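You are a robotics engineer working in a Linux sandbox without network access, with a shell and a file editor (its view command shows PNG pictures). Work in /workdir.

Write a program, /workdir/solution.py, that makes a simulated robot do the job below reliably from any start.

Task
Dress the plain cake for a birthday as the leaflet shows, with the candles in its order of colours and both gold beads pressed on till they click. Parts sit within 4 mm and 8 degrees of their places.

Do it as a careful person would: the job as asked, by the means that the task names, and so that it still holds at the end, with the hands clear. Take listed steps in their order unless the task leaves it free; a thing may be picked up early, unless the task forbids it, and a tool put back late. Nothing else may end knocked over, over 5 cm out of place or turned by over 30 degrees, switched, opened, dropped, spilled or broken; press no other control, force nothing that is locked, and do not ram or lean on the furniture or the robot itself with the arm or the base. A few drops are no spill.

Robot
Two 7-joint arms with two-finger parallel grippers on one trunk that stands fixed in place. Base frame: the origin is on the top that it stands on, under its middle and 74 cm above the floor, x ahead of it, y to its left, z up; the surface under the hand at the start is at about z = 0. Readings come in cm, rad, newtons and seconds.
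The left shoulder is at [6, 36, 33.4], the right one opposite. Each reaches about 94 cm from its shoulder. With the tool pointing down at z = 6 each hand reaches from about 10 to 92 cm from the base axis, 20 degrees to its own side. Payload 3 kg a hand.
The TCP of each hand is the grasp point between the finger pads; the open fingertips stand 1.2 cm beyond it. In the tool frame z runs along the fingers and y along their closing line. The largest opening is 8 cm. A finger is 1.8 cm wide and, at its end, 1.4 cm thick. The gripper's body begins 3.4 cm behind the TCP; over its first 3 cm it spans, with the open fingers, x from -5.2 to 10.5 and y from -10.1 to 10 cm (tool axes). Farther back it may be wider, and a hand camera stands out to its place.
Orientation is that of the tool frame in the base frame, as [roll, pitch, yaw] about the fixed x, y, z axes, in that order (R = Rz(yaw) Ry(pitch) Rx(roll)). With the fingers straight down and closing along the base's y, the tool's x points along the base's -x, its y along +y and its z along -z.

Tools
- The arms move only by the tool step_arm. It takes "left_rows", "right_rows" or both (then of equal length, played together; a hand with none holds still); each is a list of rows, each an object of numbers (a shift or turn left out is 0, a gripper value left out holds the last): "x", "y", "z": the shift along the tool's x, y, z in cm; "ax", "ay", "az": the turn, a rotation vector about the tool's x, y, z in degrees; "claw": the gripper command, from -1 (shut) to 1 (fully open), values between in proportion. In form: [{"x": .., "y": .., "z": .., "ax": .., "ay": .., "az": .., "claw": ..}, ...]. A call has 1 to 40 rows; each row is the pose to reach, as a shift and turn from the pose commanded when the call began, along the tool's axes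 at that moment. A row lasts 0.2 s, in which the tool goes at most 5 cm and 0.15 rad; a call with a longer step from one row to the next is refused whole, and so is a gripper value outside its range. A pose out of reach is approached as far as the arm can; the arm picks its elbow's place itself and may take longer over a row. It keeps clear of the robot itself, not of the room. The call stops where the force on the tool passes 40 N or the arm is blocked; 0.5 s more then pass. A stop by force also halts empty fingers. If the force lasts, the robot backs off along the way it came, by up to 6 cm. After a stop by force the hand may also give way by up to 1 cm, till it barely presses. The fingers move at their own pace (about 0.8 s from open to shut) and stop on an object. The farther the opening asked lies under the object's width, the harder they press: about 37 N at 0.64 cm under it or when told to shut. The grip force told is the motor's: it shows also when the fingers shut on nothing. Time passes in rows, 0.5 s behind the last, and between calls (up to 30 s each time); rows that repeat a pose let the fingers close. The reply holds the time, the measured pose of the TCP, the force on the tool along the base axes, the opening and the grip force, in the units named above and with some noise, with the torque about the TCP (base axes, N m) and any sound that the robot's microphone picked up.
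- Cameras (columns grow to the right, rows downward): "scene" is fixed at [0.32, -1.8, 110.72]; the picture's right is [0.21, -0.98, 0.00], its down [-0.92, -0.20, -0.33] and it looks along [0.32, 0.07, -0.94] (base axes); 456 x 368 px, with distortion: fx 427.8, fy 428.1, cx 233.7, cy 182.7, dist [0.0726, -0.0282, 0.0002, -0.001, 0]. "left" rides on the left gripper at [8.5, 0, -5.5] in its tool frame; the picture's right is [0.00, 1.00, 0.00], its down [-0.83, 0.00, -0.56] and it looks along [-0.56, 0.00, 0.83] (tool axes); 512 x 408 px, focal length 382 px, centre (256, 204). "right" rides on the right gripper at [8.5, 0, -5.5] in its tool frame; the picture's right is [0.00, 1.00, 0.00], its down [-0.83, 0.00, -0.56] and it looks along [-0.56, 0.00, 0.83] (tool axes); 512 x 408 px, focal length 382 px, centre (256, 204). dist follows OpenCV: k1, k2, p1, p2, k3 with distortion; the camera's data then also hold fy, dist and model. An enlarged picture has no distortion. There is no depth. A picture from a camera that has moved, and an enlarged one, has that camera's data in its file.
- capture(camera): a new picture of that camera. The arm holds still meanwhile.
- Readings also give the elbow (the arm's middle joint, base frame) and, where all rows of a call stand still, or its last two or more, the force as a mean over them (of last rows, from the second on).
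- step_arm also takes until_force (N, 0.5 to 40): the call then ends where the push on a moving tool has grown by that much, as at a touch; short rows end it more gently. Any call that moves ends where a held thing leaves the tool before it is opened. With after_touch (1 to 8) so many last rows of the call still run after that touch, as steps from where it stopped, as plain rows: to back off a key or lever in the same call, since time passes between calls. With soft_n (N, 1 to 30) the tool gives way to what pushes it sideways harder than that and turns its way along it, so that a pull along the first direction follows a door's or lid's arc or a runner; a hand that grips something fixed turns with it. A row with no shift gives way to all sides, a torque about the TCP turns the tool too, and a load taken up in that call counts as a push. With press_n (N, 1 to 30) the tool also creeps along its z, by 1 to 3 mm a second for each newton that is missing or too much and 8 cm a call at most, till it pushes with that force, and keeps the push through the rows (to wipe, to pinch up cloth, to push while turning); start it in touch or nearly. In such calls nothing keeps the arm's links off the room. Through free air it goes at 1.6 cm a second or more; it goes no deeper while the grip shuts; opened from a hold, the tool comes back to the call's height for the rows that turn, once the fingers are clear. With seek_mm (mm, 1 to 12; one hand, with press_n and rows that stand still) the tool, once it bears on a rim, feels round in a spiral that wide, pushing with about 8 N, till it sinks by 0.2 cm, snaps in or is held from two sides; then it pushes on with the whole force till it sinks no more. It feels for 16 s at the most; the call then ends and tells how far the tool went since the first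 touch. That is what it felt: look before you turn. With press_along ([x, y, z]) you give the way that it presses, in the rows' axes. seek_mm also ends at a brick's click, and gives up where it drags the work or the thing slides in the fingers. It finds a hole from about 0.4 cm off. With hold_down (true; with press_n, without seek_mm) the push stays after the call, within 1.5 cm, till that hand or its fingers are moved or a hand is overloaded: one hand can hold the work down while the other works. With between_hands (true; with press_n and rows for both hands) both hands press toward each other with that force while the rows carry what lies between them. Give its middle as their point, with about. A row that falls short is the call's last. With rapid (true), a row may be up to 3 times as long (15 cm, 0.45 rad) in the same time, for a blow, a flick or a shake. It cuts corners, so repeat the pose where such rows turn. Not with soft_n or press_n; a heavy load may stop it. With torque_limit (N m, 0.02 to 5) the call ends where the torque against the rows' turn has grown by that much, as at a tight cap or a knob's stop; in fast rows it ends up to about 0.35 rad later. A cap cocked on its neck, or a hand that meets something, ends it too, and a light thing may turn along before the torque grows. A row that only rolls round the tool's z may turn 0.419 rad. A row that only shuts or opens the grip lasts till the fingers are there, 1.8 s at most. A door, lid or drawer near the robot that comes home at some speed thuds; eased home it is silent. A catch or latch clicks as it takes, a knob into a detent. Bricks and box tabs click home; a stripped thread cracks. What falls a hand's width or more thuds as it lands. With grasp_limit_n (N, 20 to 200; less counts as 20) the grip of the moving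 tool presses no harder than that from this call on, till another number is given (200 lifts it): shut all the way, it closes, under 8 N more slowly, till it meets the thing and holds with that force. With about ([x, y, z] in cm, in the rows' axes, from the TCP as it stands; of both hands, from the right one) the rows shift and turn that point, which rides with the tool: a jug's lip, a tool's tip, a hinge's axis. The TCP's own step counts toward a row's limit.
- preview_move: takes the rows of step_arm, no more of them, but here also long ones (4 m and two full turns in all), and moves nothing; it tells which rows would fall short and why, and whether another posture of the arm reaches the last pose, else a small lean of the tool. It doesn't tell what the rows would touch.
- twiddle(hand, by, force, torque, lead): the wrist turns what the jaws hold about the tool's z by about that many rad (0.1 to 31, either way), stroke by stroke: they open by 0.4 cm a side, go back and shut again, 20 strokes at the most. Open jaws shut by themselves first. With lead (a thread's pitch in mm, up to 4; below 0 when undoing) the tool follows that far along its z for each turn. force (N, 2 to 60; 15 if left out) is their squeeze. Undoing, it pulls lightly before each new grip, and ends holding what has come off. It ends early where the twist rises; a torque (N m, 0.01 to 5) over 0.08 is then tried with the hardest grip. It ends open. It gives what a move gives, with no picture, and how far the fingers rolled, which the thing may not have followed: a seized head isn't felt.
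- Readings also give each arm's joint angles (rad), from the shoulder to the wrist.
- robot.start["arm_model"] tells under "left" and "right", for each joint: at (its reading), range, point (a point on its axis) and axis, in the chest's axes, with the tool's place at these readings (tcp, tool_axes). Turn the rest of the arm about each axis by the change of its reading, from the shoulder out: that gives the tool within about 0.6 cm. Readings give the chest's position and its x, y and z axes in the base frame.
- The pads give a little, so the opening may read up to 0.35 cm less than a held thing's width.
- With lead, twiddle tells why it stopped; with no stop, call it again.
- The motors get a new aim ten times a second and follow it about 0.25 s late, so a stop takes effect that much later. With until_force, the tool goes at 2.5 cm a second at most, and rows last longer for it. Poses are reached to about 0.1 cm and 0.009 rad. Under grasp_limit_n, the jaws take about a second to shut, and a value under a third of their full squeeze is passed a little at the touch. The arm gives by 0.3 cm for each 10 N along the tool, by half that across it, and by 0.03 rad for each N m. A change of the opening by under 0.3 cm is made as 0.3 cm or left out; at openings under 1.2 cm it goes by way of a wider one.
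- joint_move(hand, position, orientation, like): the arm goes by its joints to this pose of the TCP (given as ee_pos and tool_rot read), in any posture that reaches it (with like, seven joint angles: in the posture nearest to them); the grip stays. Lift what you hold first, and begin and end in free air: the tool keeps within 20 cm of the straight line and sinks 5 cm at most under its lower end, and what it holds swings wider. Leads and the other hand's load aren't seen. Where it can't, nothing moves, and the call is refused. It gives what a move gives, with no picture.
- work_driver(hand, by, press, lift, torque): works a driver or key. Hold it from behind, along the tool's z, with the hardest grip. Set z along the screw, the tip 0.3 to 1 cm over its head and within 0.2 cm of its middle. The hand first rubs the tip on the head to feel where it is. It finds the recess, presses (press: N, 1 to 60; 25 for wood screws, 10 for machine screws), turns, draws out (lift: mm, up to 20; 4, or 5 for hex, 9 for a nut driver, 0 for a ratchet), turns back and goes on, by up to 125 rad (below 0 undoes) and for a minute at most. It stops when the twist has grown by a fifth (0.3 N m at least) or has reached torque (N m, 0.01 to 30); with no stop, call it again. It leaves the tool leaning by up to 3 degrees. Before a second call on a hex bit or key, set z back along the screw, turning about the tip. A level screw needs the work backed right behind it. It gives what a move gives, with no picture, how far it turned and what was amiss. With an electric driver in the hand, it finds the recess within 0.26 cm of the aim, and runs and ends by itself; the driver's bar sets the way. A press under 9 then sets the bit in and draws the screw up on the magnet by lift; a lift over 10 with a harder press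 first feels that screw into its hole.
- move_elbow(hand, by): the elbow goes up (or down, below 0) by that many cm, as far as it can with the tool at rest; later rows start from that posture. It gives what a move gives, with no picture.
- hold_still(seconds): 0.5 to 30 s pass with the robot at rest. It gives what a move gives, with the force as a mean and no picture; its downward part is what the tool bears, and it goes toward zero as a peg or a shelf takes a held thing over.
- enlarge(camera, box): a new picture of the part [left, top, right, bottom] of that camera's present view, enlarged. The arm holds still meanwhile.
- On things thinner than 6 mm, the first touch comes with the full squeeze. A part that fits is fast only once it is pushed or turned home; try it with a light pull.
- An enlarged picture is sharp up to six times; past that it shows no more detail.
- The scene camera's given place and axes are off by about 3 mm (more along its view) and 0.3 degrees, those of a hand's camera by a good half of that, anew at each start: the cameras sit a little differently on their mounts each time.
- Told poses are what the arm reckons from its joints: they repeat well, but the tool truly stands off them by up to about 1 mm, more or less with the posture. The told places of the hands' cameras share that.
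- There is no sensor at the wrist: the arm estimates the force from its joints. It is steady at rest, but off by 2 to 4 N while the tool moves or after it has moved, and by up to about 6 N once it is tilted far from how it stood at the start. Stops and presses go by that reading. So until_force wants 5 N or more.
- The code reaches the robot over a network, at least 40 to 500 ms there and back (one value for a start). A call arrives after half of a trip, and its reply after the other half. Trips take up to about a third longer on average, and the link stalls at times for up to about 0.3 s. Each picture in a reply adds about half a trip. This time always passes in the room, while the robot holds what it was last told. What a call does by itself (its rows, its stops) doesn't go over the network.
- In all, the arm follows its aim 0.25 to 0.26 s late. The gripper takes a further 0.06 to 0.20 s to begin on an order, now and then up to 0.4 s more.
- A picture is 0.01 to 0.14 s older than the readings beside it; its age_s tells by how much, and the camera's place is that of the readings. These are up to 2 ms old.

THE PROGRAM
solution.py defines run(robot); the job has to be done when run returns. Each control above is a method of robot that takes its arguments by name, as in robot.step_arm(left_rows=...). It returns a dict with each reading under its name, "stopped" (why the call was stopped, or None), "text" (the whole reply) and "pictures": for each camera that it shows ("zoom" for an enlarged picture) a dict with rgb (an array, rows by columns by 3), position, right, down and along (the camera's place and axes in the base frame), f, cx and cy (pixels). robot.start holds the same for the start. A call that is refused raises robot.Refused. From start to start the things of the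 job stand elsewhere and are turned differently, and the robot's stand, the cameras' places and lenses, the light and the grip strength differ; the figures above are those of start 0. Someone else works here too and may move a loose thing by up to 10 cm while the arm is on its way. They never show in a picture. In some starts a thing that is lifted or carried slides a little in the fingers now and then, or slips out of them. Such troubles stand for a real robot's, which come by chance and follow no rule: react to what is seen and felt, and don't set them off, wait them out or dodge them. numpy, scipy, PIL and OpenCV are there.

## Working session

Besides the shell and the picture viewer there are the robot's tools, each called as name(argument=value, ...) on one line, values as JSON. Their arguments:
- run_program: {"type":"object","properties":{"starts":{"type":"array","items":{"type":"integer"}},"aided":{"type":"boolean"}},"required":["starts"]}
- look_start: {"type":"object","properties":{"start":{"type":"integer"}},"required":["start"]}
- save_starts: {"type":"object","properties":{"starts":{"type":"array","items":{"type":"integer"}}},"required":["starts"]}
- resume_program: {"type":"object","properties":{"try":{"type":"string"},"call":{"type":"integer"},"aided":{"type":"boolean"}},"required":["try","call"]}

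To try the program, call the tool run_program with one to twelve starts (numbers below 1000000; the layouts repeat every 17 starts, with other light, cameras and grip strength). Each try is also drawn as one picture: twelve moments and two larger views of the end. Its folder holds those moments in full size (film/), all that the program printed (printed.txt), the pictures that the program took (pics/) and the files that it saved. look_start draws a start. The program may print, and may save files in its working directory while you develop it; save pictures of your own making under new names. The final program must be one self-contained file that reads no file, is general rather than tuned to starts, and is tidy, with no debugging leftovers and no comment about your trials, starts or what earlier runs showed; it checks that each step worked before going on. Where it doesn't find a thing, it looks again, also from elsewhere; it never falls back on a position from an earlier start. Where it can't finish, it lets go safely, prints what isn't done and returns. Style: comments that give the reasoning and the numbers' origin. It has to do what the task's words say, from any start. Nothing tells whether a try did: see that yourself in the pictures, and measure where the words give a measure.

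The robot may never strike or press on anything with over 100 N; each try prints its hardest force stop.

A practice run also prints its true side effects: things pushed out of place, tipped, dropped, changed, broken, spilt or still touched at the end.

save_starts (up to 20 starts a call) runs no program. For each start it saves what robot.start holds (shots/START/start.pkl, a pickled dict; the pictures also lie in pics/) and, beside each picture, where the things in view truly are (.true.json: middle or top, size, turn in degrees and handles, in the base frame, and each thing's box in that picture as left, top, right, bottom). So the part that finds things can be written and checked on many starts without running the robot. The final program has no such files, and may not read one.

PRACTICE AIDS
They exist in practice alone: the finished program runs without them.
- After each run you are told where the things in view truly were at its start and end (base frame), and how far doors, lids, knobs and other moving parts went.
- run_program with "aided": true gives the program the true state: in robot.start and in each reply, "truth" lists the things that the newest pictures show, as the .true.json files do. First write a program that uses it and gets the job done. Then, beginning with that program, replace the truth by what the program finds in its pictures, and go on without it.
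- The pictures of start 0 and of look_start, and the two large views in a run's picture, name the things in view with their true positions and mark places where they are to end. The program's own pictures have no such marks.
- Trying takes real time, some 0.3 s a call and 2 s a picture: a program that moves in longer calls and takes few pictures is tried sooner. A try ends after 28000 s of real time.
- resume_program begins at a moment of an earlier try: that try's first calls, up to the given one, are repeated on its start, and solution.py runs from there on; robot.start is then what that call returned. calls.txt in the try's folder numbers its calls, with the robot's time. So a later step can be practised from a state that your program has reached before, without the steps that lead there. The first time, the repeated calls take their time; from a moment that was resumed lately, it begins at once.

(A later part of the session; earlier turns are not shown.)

View /workdir/v/p.png

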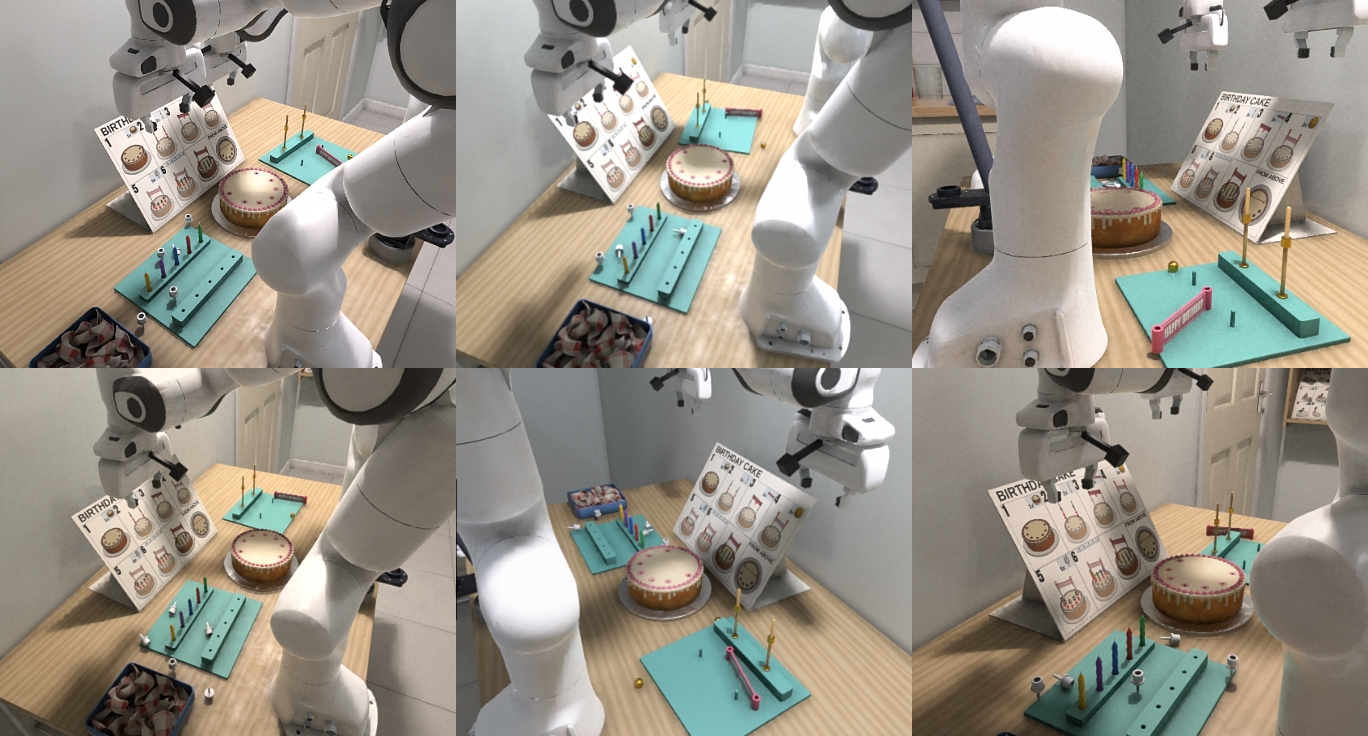

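```bash
cd /workdir && sed -n '/===== bead on the right/,/===== holder 3/p' v/l.txt | head -42; echo; sed -n '/===== holder 3/,/===== holder 2/p' v/l.txt | grep -v -e go_look | head -60
```

```text
 217 304 29 fill ===== bead on the right pole
 217 304 29 pick bead
 217 304 29 study bead [ 10.25 -25.24 0.82] t3 s0.91 e3.7
 222 313 29 go_look -> left [ 15.3 -16.6 26. ] p5 y-120
 225 318 29 go_look -> left [ 12.1 -18.3 12.1] p16 y-105
 226 318 30 study -> [ 10.17 -25.44 0.88] t2 s0.72 e5.0 err [-0.03 -0.24 -0.02] t0
 226 318 30 picking -> None
 226 318 30 TROUBLE in pick there is no way to take the bead
 226 318 30 pick bead
 226 318 30 study bead [ 10.17 -25.44 0.88] t2 s0.72 e5.0
 231 328 31 go_look -> left [ 15.2 -16.8 26.1] p4 y-120
 234 332 32 go_look -> left [ 12.1 -18.2 12. ] p16 y-105
 235 332 32 study -> [ 10.19 -25.45 0.88] t2 s0.71 e4.9 err [-0.01 -0.25 -0.02] t0
 235 332 32 picking -> None
 235 332 35 TROUBLE in pick there is no way to take the bead
 235 332 35 pick bead
 235 332 35 study bead [ 10.19 -25.45 0.88] t2 s0.71 e4.9
 237 339 35 go_look -> left [ 15.2 -16.8 26.1] p5 y-120
 242 346 36 go_look -> left [ 12.1 -18.2 12. ] p16 y-105
 243 346 36 study -> [ 10.17 -25.43 0.88] t2 s0.70 e4.9 err [-0.03 -0.23 -0.02] t0
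 243 346 36 picking -> left [ 10.1 -25.6 2. ] p29 y-113 held [1.08 0. 1.65] a30 rise [0. 0. 7.5]
 247 355 36 REFUSED joint_move it found no way there; nothing moved
 249 357 36 REFUSED joint_move it found no way there; nothing moved
 251 358 36 REFUSED joint_move it found no way there; nothing moved
 251 358 36 TROUBLE in pick the left arm refused: it found no way there; nothing moved
 251 358 36 pick bead
 251 358 36 study bead [ 10.17 -25.43 0.88] t2 s0.70 e4.9
 253 363 37 go_look -> left [ 15.2 -16.8 26. ] p4 y-120
 256 367 37 go_look -> left [ 12.1 -18.3 12. ] p16 y-105
 257 367 37 study -> [ 10.18 -25.42 0.88] t2 s0.72 e5.0 err [-0.02 -0.22 -0.02] t0
 257 367 38 picking -> None
 257 367 40 TROUBLE in pick there is no way to take the bead
 257 367 40 pick bead
 257 367 40 study bead [ 10.18 -25.42 0.88] t2 s0.72 e5.0
 259 374 40 go_look -> left [ 15.2 -16.7 26.1] p4 y-120
 262 378 41 go_look -> left [ 12.1 -18.3 12. ] p16 y-105
 263 378 41 study -> [ 10.16 -25.41 0.87] t2 s0.70 e4.9 err [-0.04 -0.21 -0.03] t0
 263 378 42 picking -> None
 263 378 44 TROUBLE in pick there is no way to take the bead
 263 378 44 pick bead
 263 378 44 study bead [ 10.16 -25.41 0.87] t2 s0.70 e4.9
 267 388 44 go_look -> left [ 15.1 -16.7 26.1] p4 y-120

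 332 497 71 fill ===== holder 3
 332 497 71 pick holder
 332 497 71 study holder [17.89 15.63 1.72] t2 s0.78 e6.2
 344 529 73 study -> [18.14 15.94 2.58] t0 s0.81 e11.3 err [ 0.04 0.04 -0.12] t0
 344 529 74 picking -> right [17.6 16.3 4.9] p10 y146 held [-0.03 0. 4.23] a10 rise [0. 0. 3.5]
 345 529 74 REFUSED joint_move it found no way there; nothing moved
 347 532 74 REFUSED joint_move it found no way there; nothing moved
 349 534 74 REFUSED joint_move it found no way there; nothing moved
 351 535 74 REFUSED joint_move it found no way there; nothing moved
 351 535 74 TROUBLE in pick the right arm refused: it found no way there; nothing moved
 351 535 74 pick holder
 351 535 74 study holder [29.6 10.52 1.8 ] t179 s0.75 e4.7
 362 555 75 study -> [29.5 10.56 1.89] t178 s0.69 e6.1 err [-0. -0.04 -0.01] t180
 362 555 77 picking -> left [29.8 10.7 3.3] p22 y-149 held [-0.45 0. -0.35] a160 rise [0. 0. 3.5]
 370 567 77 shut_on -> 0.41 of 0.48
 373 570 77 lay_down left [49.2 39.2 3.3] p20 y-140
 382 590 77 pick holder
 382 590 77 study holder [18.14 15.94 2.58] t0 s0.81 e11.3
 388 606 81 pick holder
 388 606 81 study holder [28.82 28.85 1.88] t98 s0.77 e5.3
 397 622 82 study -> [28.67 28.91 1.85] t100 s0.80 e10.1 err [-0.03 0.01 -0.05] t99
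 397 622 82 picking -> None
 397 622 82 TROUBLE in pick there is no way to take the holder
 397 622 82 pick holder
 397 622 82 study holder [18.14 15.94 2.58] t0 s0.81 e11.3
 410 644 83 study -> [18.11 15.94 2.58] t1 s0.81 e10.8 err [ 0.01 0.04 -0.12] t0
 410 644 85 picking -> right [17.7 16.5 4.9] p10 y125 held [-0.03 0. 4.23] a10 rise [0. 0. 3.5]
 411 644 85 REFUSED joint_move it found no way there; nothing moved
 413 649 85 REFUSED joint_move it found no way there; nothing moved
 415 650 85 REFUSED joint_move it found no way there; nothing moved
 415 650 85 TROUBLE in pick the right arm refused: it found no way there; nothing moved
 415 650 85 pick holder
 415 650 85 study holder [28.3 31.65 1.84] t100 s0.79 e5.8
 425 668 86 study -> [28.1 31.7 1.87] t100 s0.73 e10.2 err [-0.1 -0. -0.03] t99
 425 668 86 picking -> None
 425 668 86 TROUBLE in pick there is no way to take the holder
 425 668 86 pick holder
 425 668 86 study holder [28.67 28.91 1.85] t100 s0.80 e10.1
 434 685 87 study -> [28.65 28.93 1.86] t100 s0.81 e10.1 err [-0.05 0.03 -0.04] t99
 434 685 87 picking -> None
 434 685 94 TROUBLE in pick there is no way to take the holder
 434 685 94 pick holder
 434 685 94 study holder [18.11 15.94 2.58] t1 s0.81 e10.8
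 447 716 96 study -> [18.14 15.95 2.58] t0 s0.81 e11.0 err [ 0.04 0.05 -0.12] t0
 447 716 98 picking -> right [17.7 16.5 4.9] p10 y125 held [-0.03 0. 4.23] a10 rise [0. 0. 3.5]
 448 716 98 REFUSED joint_move it found no way there; nothing moved
 450 720 98 REFUSED joint_move it found no way there; nothing moved
 452 721 98 REFUSED joint_move it found no way there; nothing moved
 452 721 98 TROUBLE in pick the right arm refused: it found no way there; nothing moved
 452 721 98 pick holder
 452 721 98 study holder [28.1 31.7 1.87] t100 s0.73 e10.2
 462 740 99 study -> [28.12 31.74 1.87] t100 s0.73 e10.1 err [-0.08 0.04 -0.03] t99
 462 740 99 picking -> None
 474 769 105 shut_on -> 2.32 of 2.42
 477 772 105 lay_down right [ 47.5 -27.2 1.8] p6 y31
 488 792 106 pick holder
 488 792 106 study holder [34.65 42.21 1.83] t1 s0.80 e6.7
 496 807 107 study -> [34.48 42.2 1.85] t1 s0.75 e11.0 err [-0.02 -0. -0.05] t0
 496 807 121 picking -> None
 496 807 121 TROUBLE in pick there is no way to take the holder
```

```bash
cd /workdir && ls && wc -l src/*
```

```text
build.py
data
dev
last.sh
mont.py
pics
rep.py
runs
shots
solution.py
src
start0
v
    90 src/p1_base.py
   342 src/p2_fit.py
   222 src/p3_body.py
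   259 src/p4_parts.py
   164 src/p5_arm.py
   291 src/p6_scene.py
   419 src/p7_plan.py
   551 src/p8_job.py
  2338 total
```

```bash
cd /workdir && cat src/p1_base.py src/p3_body.py
```

```text
import contextlib
import functools
import itertools
import re
from typing import NamedTuple

import cv2
import numpy as np
from scipy.optimize import linear_sum_assignment
from scipy.spatial.transform import Rotation

# ---------------------------------------------------------------- geometry
# Lengths are in cm, angles in rad unless written with DEG. A pose is a 4 x 4 matrix.

DEG = np.pi / 180
EX, EY, EZ = np.eye(3)
norm = np.linalg.norm


class Trouble(Exception):
    """A step did not work out; the caller looks again and tries anew."""


class Refusal(Trouble):
    """The robot would not make a move; nothing has moved."""
    joints = None       # the posture that it was to go to


def unit(v):
    v = np.asarray(v, float)
    return v / (norm(v, axis=-1, keepdims=True) + 1e-12)


def turn(vector):
    return Rotation.from_rotvec(vector).as_matrix()


def turn_z(angle):
    c, s, o = np.cos(angle), np.sin(angle), np.zeros(np.shape(angle))
    return np.stack([c, -s, o, s, c, o, o, o, o + 1], -1).reshape(np.shape(angle) + (3, 3))


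def turn_y(angle):
    c, s, o = np.cos(angle), np.sin(angle), np.zeros(np.shape(angle))
    return np.stack([c, o, s, o, o + 1, o, -s, o, c], -1).reshape(np.shape(angle) + (3, 3))


def pose(position=(0, 0, 0), rotation=np.eye(3)):
    position, rotation = np.asarray(position, float), np.asarray(rotation, float)
    out = np.zeros(np.broadcast_shapes(position.shape[:-1], rotation.shape[:-2]) + (4, 4))
    out[..., :3, :3], out[..., :3, 3], out[..., 3, 3] = rotation, position, 1
    return out


def inverse(T):
    back = np.swapaxes(T[..., :3, :3], -1, -2)
    return pose(-(back @ T[..., :3, 3:])[..., 0], back)


def apply(T, points):
    """Points (n x 3, or one) moved by a pose or by a stack of poses."""
    points = np.asarray(points, float)
    if points.ndim == 1:
        return T[..., :3, :3] @ points + T[..., :3, 3]
    return points @ np.swapaxes(T[..., :3, :3], -1, -2) + T[..., None, :3, 3]


def shifted(T, by):
    out = np.array(T)
    out[..., :3, 3] += by
    return out


def angle_between(a, b):
    return np.arccos(np.clip(np.sum(unit(a) * unit(b), -1), -1, 1))


def direction(azimuth, from_up):
    return np.array([np.cos(azimuth) * np.sin(from_up), np.sin(azimuth) * np.sin(from_up), np.cos(from_up)])


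def corners(low, high):
    return np.array(list(itertools.product(*zip(low, high))), float)


def along_line(a, b, step):
    """Points from a to b, at most step apart."""
    return np.linspace(a, b, int(np.ceil(norm(np.subtract(b, a)) / step)) + 1)


# ---------------------------------------------------------------- the robot's body
# The links and ranges are those of robot.start["arm_model"], written for the right arm with all joints at zero.
# The left arm is the same with its four rolling joints counted the other way round.

SHOULDER = {'left': np.array([6, 36, 33.39]), 'right': np.array([6, -36, 33.39])}
OTHER = {'left': 'right', 'right': 'left'}
SENSE = {'left': np.array([-1, 1, -1, 1, -1, 1, -1]), 'right': np.ones(7)}
UPPER_ARM, FOREARM, WRIST = np.array([[8.25, 0, 31.6], [-8.25, 0, 38.4], [-8.8, 0, 20.7]])
# Joint 4 stops short of the stretched arm, and joints 3 and 5 short of postures that twist the arm into itself.
LOWEST, HIGHEST = np.array([[-2.862, -1.728, -1.5, 0.6, -2.4, -0.576, -3.648],
                            [2.862, 1.728, 1.5, 3.037, 2.4, 3.124, 2.077]])
# Balls (x, y, z, radius) that enclose the three links, each from its first joint.
LINK_BALLS = [np.array(balls, float) for balls in (
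    [(0, 0, 23, 7), (4, 0, 28, 7.5)],
    [(0, 0, 0, 9), (-8.25, 0, 10, 7), (-8.25, 0, 19, 7), (-8.25, 0, 28, 7.5)],
    [(0, 5, 0, 7), (0, -5, 0, 7), (-8.8, 0, -1, 6), (-8.8, 0, 5, 5.5)])]

# The hand as boxes in the tool frame, mirrored in y: lowest corner, highest corner, whether it moves with the
# finger (then y counts from the pad), and the margin kept round it, which grows with the distance from the TCP.
HAND = np.array([
    (-0.9, 0, -0.9, 0.9, 1.45, 1.2, 1, 0),          # fingertip, with the pad as its inner face
    (-1.05, 0.75, -3.5, 1.05, 2.65, -0.6, 1, 0.1),  # finger
    (-2.4, 0, -5, 2.4, 10.2, -3.4, 0, 0.3),         # body, in three slices
    (-2.8, 0, -7, 2.8, 10.2, -5, 0, 0.3),
    (-3.2, 0, -10.5, 3.2, 10.2, -7, 0, 0.3),
    (-5.2, 0, -7.9, -3.1, 1.65, -4.3, 0, 0.2),      # box on its back
    (2.4, 0, -10, 8, 1.2, -5.5, 0, 0.4),            # camera's stalk
    (7.4, 0, -8.2, 10.7, 1.3, -4.6, 0, 0.4),        # camera
    (-4.6, 0, -17, 4.6, 9.5, -10.5, 0, 0.8)])       # last link
PAD_LOW, PAD_HIGH = HAND[0, [0, 2]], HAND[0, [3, 5]]

# The hand's camera as told (x right, y down, z ahead), and the slope of half its picture's height.
CAMERA_LEAN = np.arctan2(0.5625, 0.8268)
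MOUNT = pose((8.51, 0, -5.555), turn_y(-CAMERA_LEAN) @ turn_z(np.pi / 2))
HALF_VIEW = np.array([256, 204]) / 382


def tool_rotation(yaw, pitch):
    """Fingers down, closing line level. At yaw 0 the camera is on the robot's side; pitch lowers the camera."""
    return turn_z(yaw) @ turn_y(np.pi - np.asarray(pitch))


def hand_outline():
    """Points along the edges of the hand's boxes: rows of x, y, z, the finger's side (or 0) and the margin."""
    rows = []
    for box in HAND:
        ends = corners(box[:3] if box[6] else box[:3] - EY * box[4], box[3:6])
        lines = [along_line(a, b, 0.7 if box[6] else 2.2) for a, b in itertools.combinations(ends, 2)
                 if np.count_nonzero(a != b) == 1]
        points = np.unique(np.vstack(lines), axis=0)
        rows += [[x, y * side, z, box[6] * side, box[7]] for x, y, z in points for side in (1, -1)[:1 + int(box[6])]]
    return np.array(rows, np.float32)


HAND_OUTLINE = hand_outline()
FINGERTIPS = HAND_OUTLINE[:, 4] == 0


def hand_boxes(opening):
    boxes = []
    for box in HAND:
        if box[6]:
            low, high = box[:3] + EY * opening / 2, box[3:6] + EY * opening / 2
            boxes += [(low, high), (low - EY * (low[1] + high[1]), high - EY * (low[1] + high[1]))]
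        else:
            boxes.append((box[:3] - EY * box[4], box[3:6]))
    return boxes


def room_to_hand(points, openings, boxes=HAND):
    """How far points (... x n x 3, in the tool frame) are from the hand and its margins."""
    x, y, z = np.moveaxis(points, -1, 0)
    room = np.full(x.shape, np.inf, x.dtype)
    for box in boxes.astype(x.dtype):
        gaps = (np.maximum(np.maximum(box[i] - v, v - box[i + 3]), 0)
                for i, v in enumerate((x, np.abs(y) - box[6] * openings / 2, z)))
        room = np.minimum(room, np.sqrt(sum(gap * gap for gap in gaps)) - box[7])
    return room


def moved_balls(T, balls):
    centres = apply(T, balls[:, :3])
    return np.concatenate([centres, np.broadcast_to(balls[:, 3:], centres.shape[:-1] + (1,))], -1)


def forward(side, joints):
    """The tool's poses and the balls round the arm at these joint angles."""
    q = np.moveaxis(joints * SENSE[side], -1, 0)
    upper = pose(SHOULDER[side], turn_z(q[0]) @ turn_y(q[1]) @ turn_z(q[2]))
    fore = upper @ pose(UPPER_ARM, turn_y(q[3]))
    wrist = fore @ pose(FOREARM, turn_z(q[4]) @ turn_y(q[5]))
    balls = np.concatenate([moved_balls(T, b) for T, b in zip((upper, fore, wrist), LINK_BALLS)], -2)
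    return wrist @ pose(WRIST, turn_z(q[6])), balls


def postures(side, tools, count):
    """For each tool pose, joint angles that reach it and their costs (inf where there are none).

    The arm has one joint to spare, so the last one is stepped through count values and the rest follow in closed form.
    """
    q7 = np.linspace(LOWEST[6], HIGHEST[6], count) * SENSE[side][6]
    R6 = tools[..., None, :3, :3] @ turn_z(-q7)
    to_wrist = tools[..., None, :3, 3] - R6 @ WRIST - SHOULDER[side]
    seen = np.einsum('...ij,...i->...j', R6, to_wrist)
    a, b, span = norm(UPPER_ARM), norm(FOREARM), norm(to_wrist, axis=-1)
    with np.errstate(invalid='ignore'):
        q4 = np.arccos((span ** 2 - a * a - b * b) / (2 * a * b)) + np.arcsin(8.25 / a) + np.arcsin(8.25 / b)
        folded = turn_y(-q4) @ UPPER_ARM + FOREARM
        roll = np.arcsin(-seen[..., 1] / folded[..., 0])
    # The robot often refuses to bring a wrist or a hand within some 25 cm of the other shoulder.
    near = (to_wrist + SHOULDER[side], tools[..., None, :3, 3] - 7 * tools[..., None, :3, 2])
    crossing = sum(0.2 * np.maximum(28 - norm(point - SHOULDER[OTHER[side]], axis=-1), 0) for point in near)
    found = []
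    for q5 in (roll, np.copysign(np.pi, roll) - roll):
        q6 = np.arctan2(folded[..., 0] * np.cos(q5), folded[..., 2]) - np.arctan2(seen[..., 0], seen[..., 2])
        R3 = R6 @ turn_y(-q6) @ turn_z(-q5) @ turn_y(-q4)
        way = np.where(R3[..., 2, 0] < 0, 1, -1)
        q1, q3 = (np.arctan2(way * y, way * x) for y, x in ((R3[..., 1, 2], R3[..., 0, 2]),
                                                            (R3[..., 2, 1], -R3[..., 2, 0])))
        q2 = way * np.arccos(np.clip(R3[..., 2, 2], -1, 1))
        q = np.stack([q1, q2, q3, q4, q5, (q6 + 1.8) % (2 * np.pi) - 1.8, q7 + 0 * q1], -1) * SENSE[side]
        spare = np.minimum(q - LOWEST, HIGHEST - q)
        # Far from the stops, little twisted, the elbow high and the wrist well off the shoulder.
        cost = (0.06 / np.maximum(spare, 0.01)).sum(-1) + 0.08 * (q1 ** 2 + q3 ** 2 + q5 ** 2)
        cost += 0.02 * (a - R3[..., 2, :] @ UPPER_ARM) + 0.05 * np.maximum(32 - span, 0) * (1 + q5 ** 2)
        found.append((q, np.where((spare > 0.08).all(-1) & (span > 22), cost + crossing, np.inf)))
    return np.concatenate([q for q, _ in found], -2), np.concatenate([cost for _, cost in found], -1)


def posture_costs(side, tools):
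    """The cost of the best posture for each tool pose; nearly equal poses are worked out once."""
    keys = np.round(tools[:, :3].reshape(-1, 12) / np.tile([0.05, 0.05, 0.05, 3], 3))
    _, first, index = np.unique(keys, axis=0, return_index=True, return_inverse=True)
    return postures(side, tools[first], 48)[1].min(-1)[index.ravel()]


def posture_near(side, tool, joints):
    """The posture for a tool pose that lies nearest to these joint angles, or None."""
    q, cost = postures(side, tool, 300)
    q, cost = q[np.isfinite(cost)], cost[np.isfinite(cost)]
    return q[np.argmin(norm(q - joints, axis=1) + 0.1 * cost)] if len(q) else None


class Prism:
    """A box with rounded upright edges; with the full radius, a cylinder."""

    def __init__(self, T, low, high, radius=0.0):
        self.middle = T @ pose(np.add(low, high) / 2)
        self.back = inverse(self.middle).astype(np.float32)
        self.half, self.radius = np.subtract(high, low).astype(np.float32) / 2, radius
        ends = apply(T, corners(low, high))
        self.low, self.high = ends.min(0), ends.max(0)

    def distance(self, points):
        beyond = np.abs(points @ self.back[:3, :3].T + self.back[:3, 3]) - self.half
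        beside = np.hypot(*np.maximum(beyond[:, :2].T + self.radius, 0)) - self.radius
        return np.hypot(np.maximum(beside, 0), np.maximum(beyond[:, 2], 0))


class World:
    """What is in the way: the table (z = 0), prisms, balls, and the (side, posture) pairs that the robot has refused.

    Rooms are told up to a cap.
    """

    def __init__(self, prisms=(), balls=(), barred=()):
        self.prisms, self.balls, self.barred = list(prisms), np.reshape(balls, (-1, 4)), list(barred)

    def __add__(self, other):
        return World(self.prisms + other.prisms, np.vstack([self.balls, other.balls]), self.barred + other.barred)

    def off_barred(self, side, joints):
        """How far (rad) postures are from each barred one of that arm."""
        return norm(joints[..., None, :] - np.reshape([q for s, q in self.barred if s == side], (-1, 7)), axis=-1)

    def allows(self, side, joints):
        return (self.off_barred(side, joints) > 0.5).all(-1)

    def room_to_prisms(self, points, cap):
        flat = points.reshape(-1, 3)
        room, low, high = np.minimum(flat[:, 2], cap), flat.min(0) - cap, flat.max(0) + cap
        for prism in self.prisms:
            if (prism.low < high).all() and (prism.high > low).all():
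                near = np.flatnonzero(flat[:, 2] < prism.high[2] + cap)
                room[near] = np.minimum(room[near], prism.distance(flat[near]))
        return room.reshape(points.shape[:-1])

    def room(self, points, cap):
        """How far points are from everything."""
        to_balls = norm(points[..., None, :] - self.balls[:, :3], axis=-1) - self.balls[:, 3]
        return np.minimum(self.room_to_prisms(points, cap), to_balls.min(-1, initial=cap))

    def ball_room(self, balls, cap):
        return (self.room(balls[..., :3], cap + balls[..., 3].max()) - balls[..., 3]).min(-1)

    def hand_room(self, tools, openings, cap):
        """For each tool pose: the room between fingertips and surfaces, and that everywhere else."""
        tools, rooms = tools.astype(np.float32), np.zeros((2, len(tools)))
        openings = np.broadcast_to(openings, len(tools)).astype(np.float32)[:, None]
        heights = tools[:, 2, :3] @ HAND_OUTLINE[:, :3].T + tools[:, 2, 3:]
        heights += tools[:, 2, 1:2] * openings / 2 * HAND_OUTLINE[:, 3]
        above = np.flatnonzero(heights.min(1) > 0)
        for i in np.array_split(above, len(above) // 200 + 1) if len(above) else ():
            points = apply(tools[i], HAND_OUTLINE[:, :3])
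            points += (tools[i, :3, 1] * openings[i] / 2)[:, None] * HAND_OUTLINE[:, 3:4]
            room = self.room_to_prisms(points, cap + 1) - HAND_OUTLINE[:, 4]
            gaps = np.maximum(points.min((0, 1)) - self.balls[:, :3], self.balls[:, :3] - points.max((0, 1)))
            balls = self.balls[gaps.max(1) < self.balls[:, 3] + cap + 1].astype(np.float32)
            to_balls = room_to_hand(apply(inverse(tools[i]).astype(np.float32), balls[:, :3]), openings[i])
            rooms[0, i] = room[:, FINGERTIPS].min(1)
            rooms[1, i] = np.minimum(room[:, ~FINGERTIPS].min(1), (to_balls - balls[:, 3]).min(1, initial=cap))
        return np.minimum(rooms, cap)

    def in_sight(self, eye, point, beyond):
        """Whether the line from the eye is free up to that far before the point."""
        return self.room(along_line(point + unit(eye - point) * beyond, eye, 0.5), 1).min() > 0.2


def hand_world(tool, opening):
    return World([Prism(tool, low, high) for low, high in hand_boxes(opening)])
```

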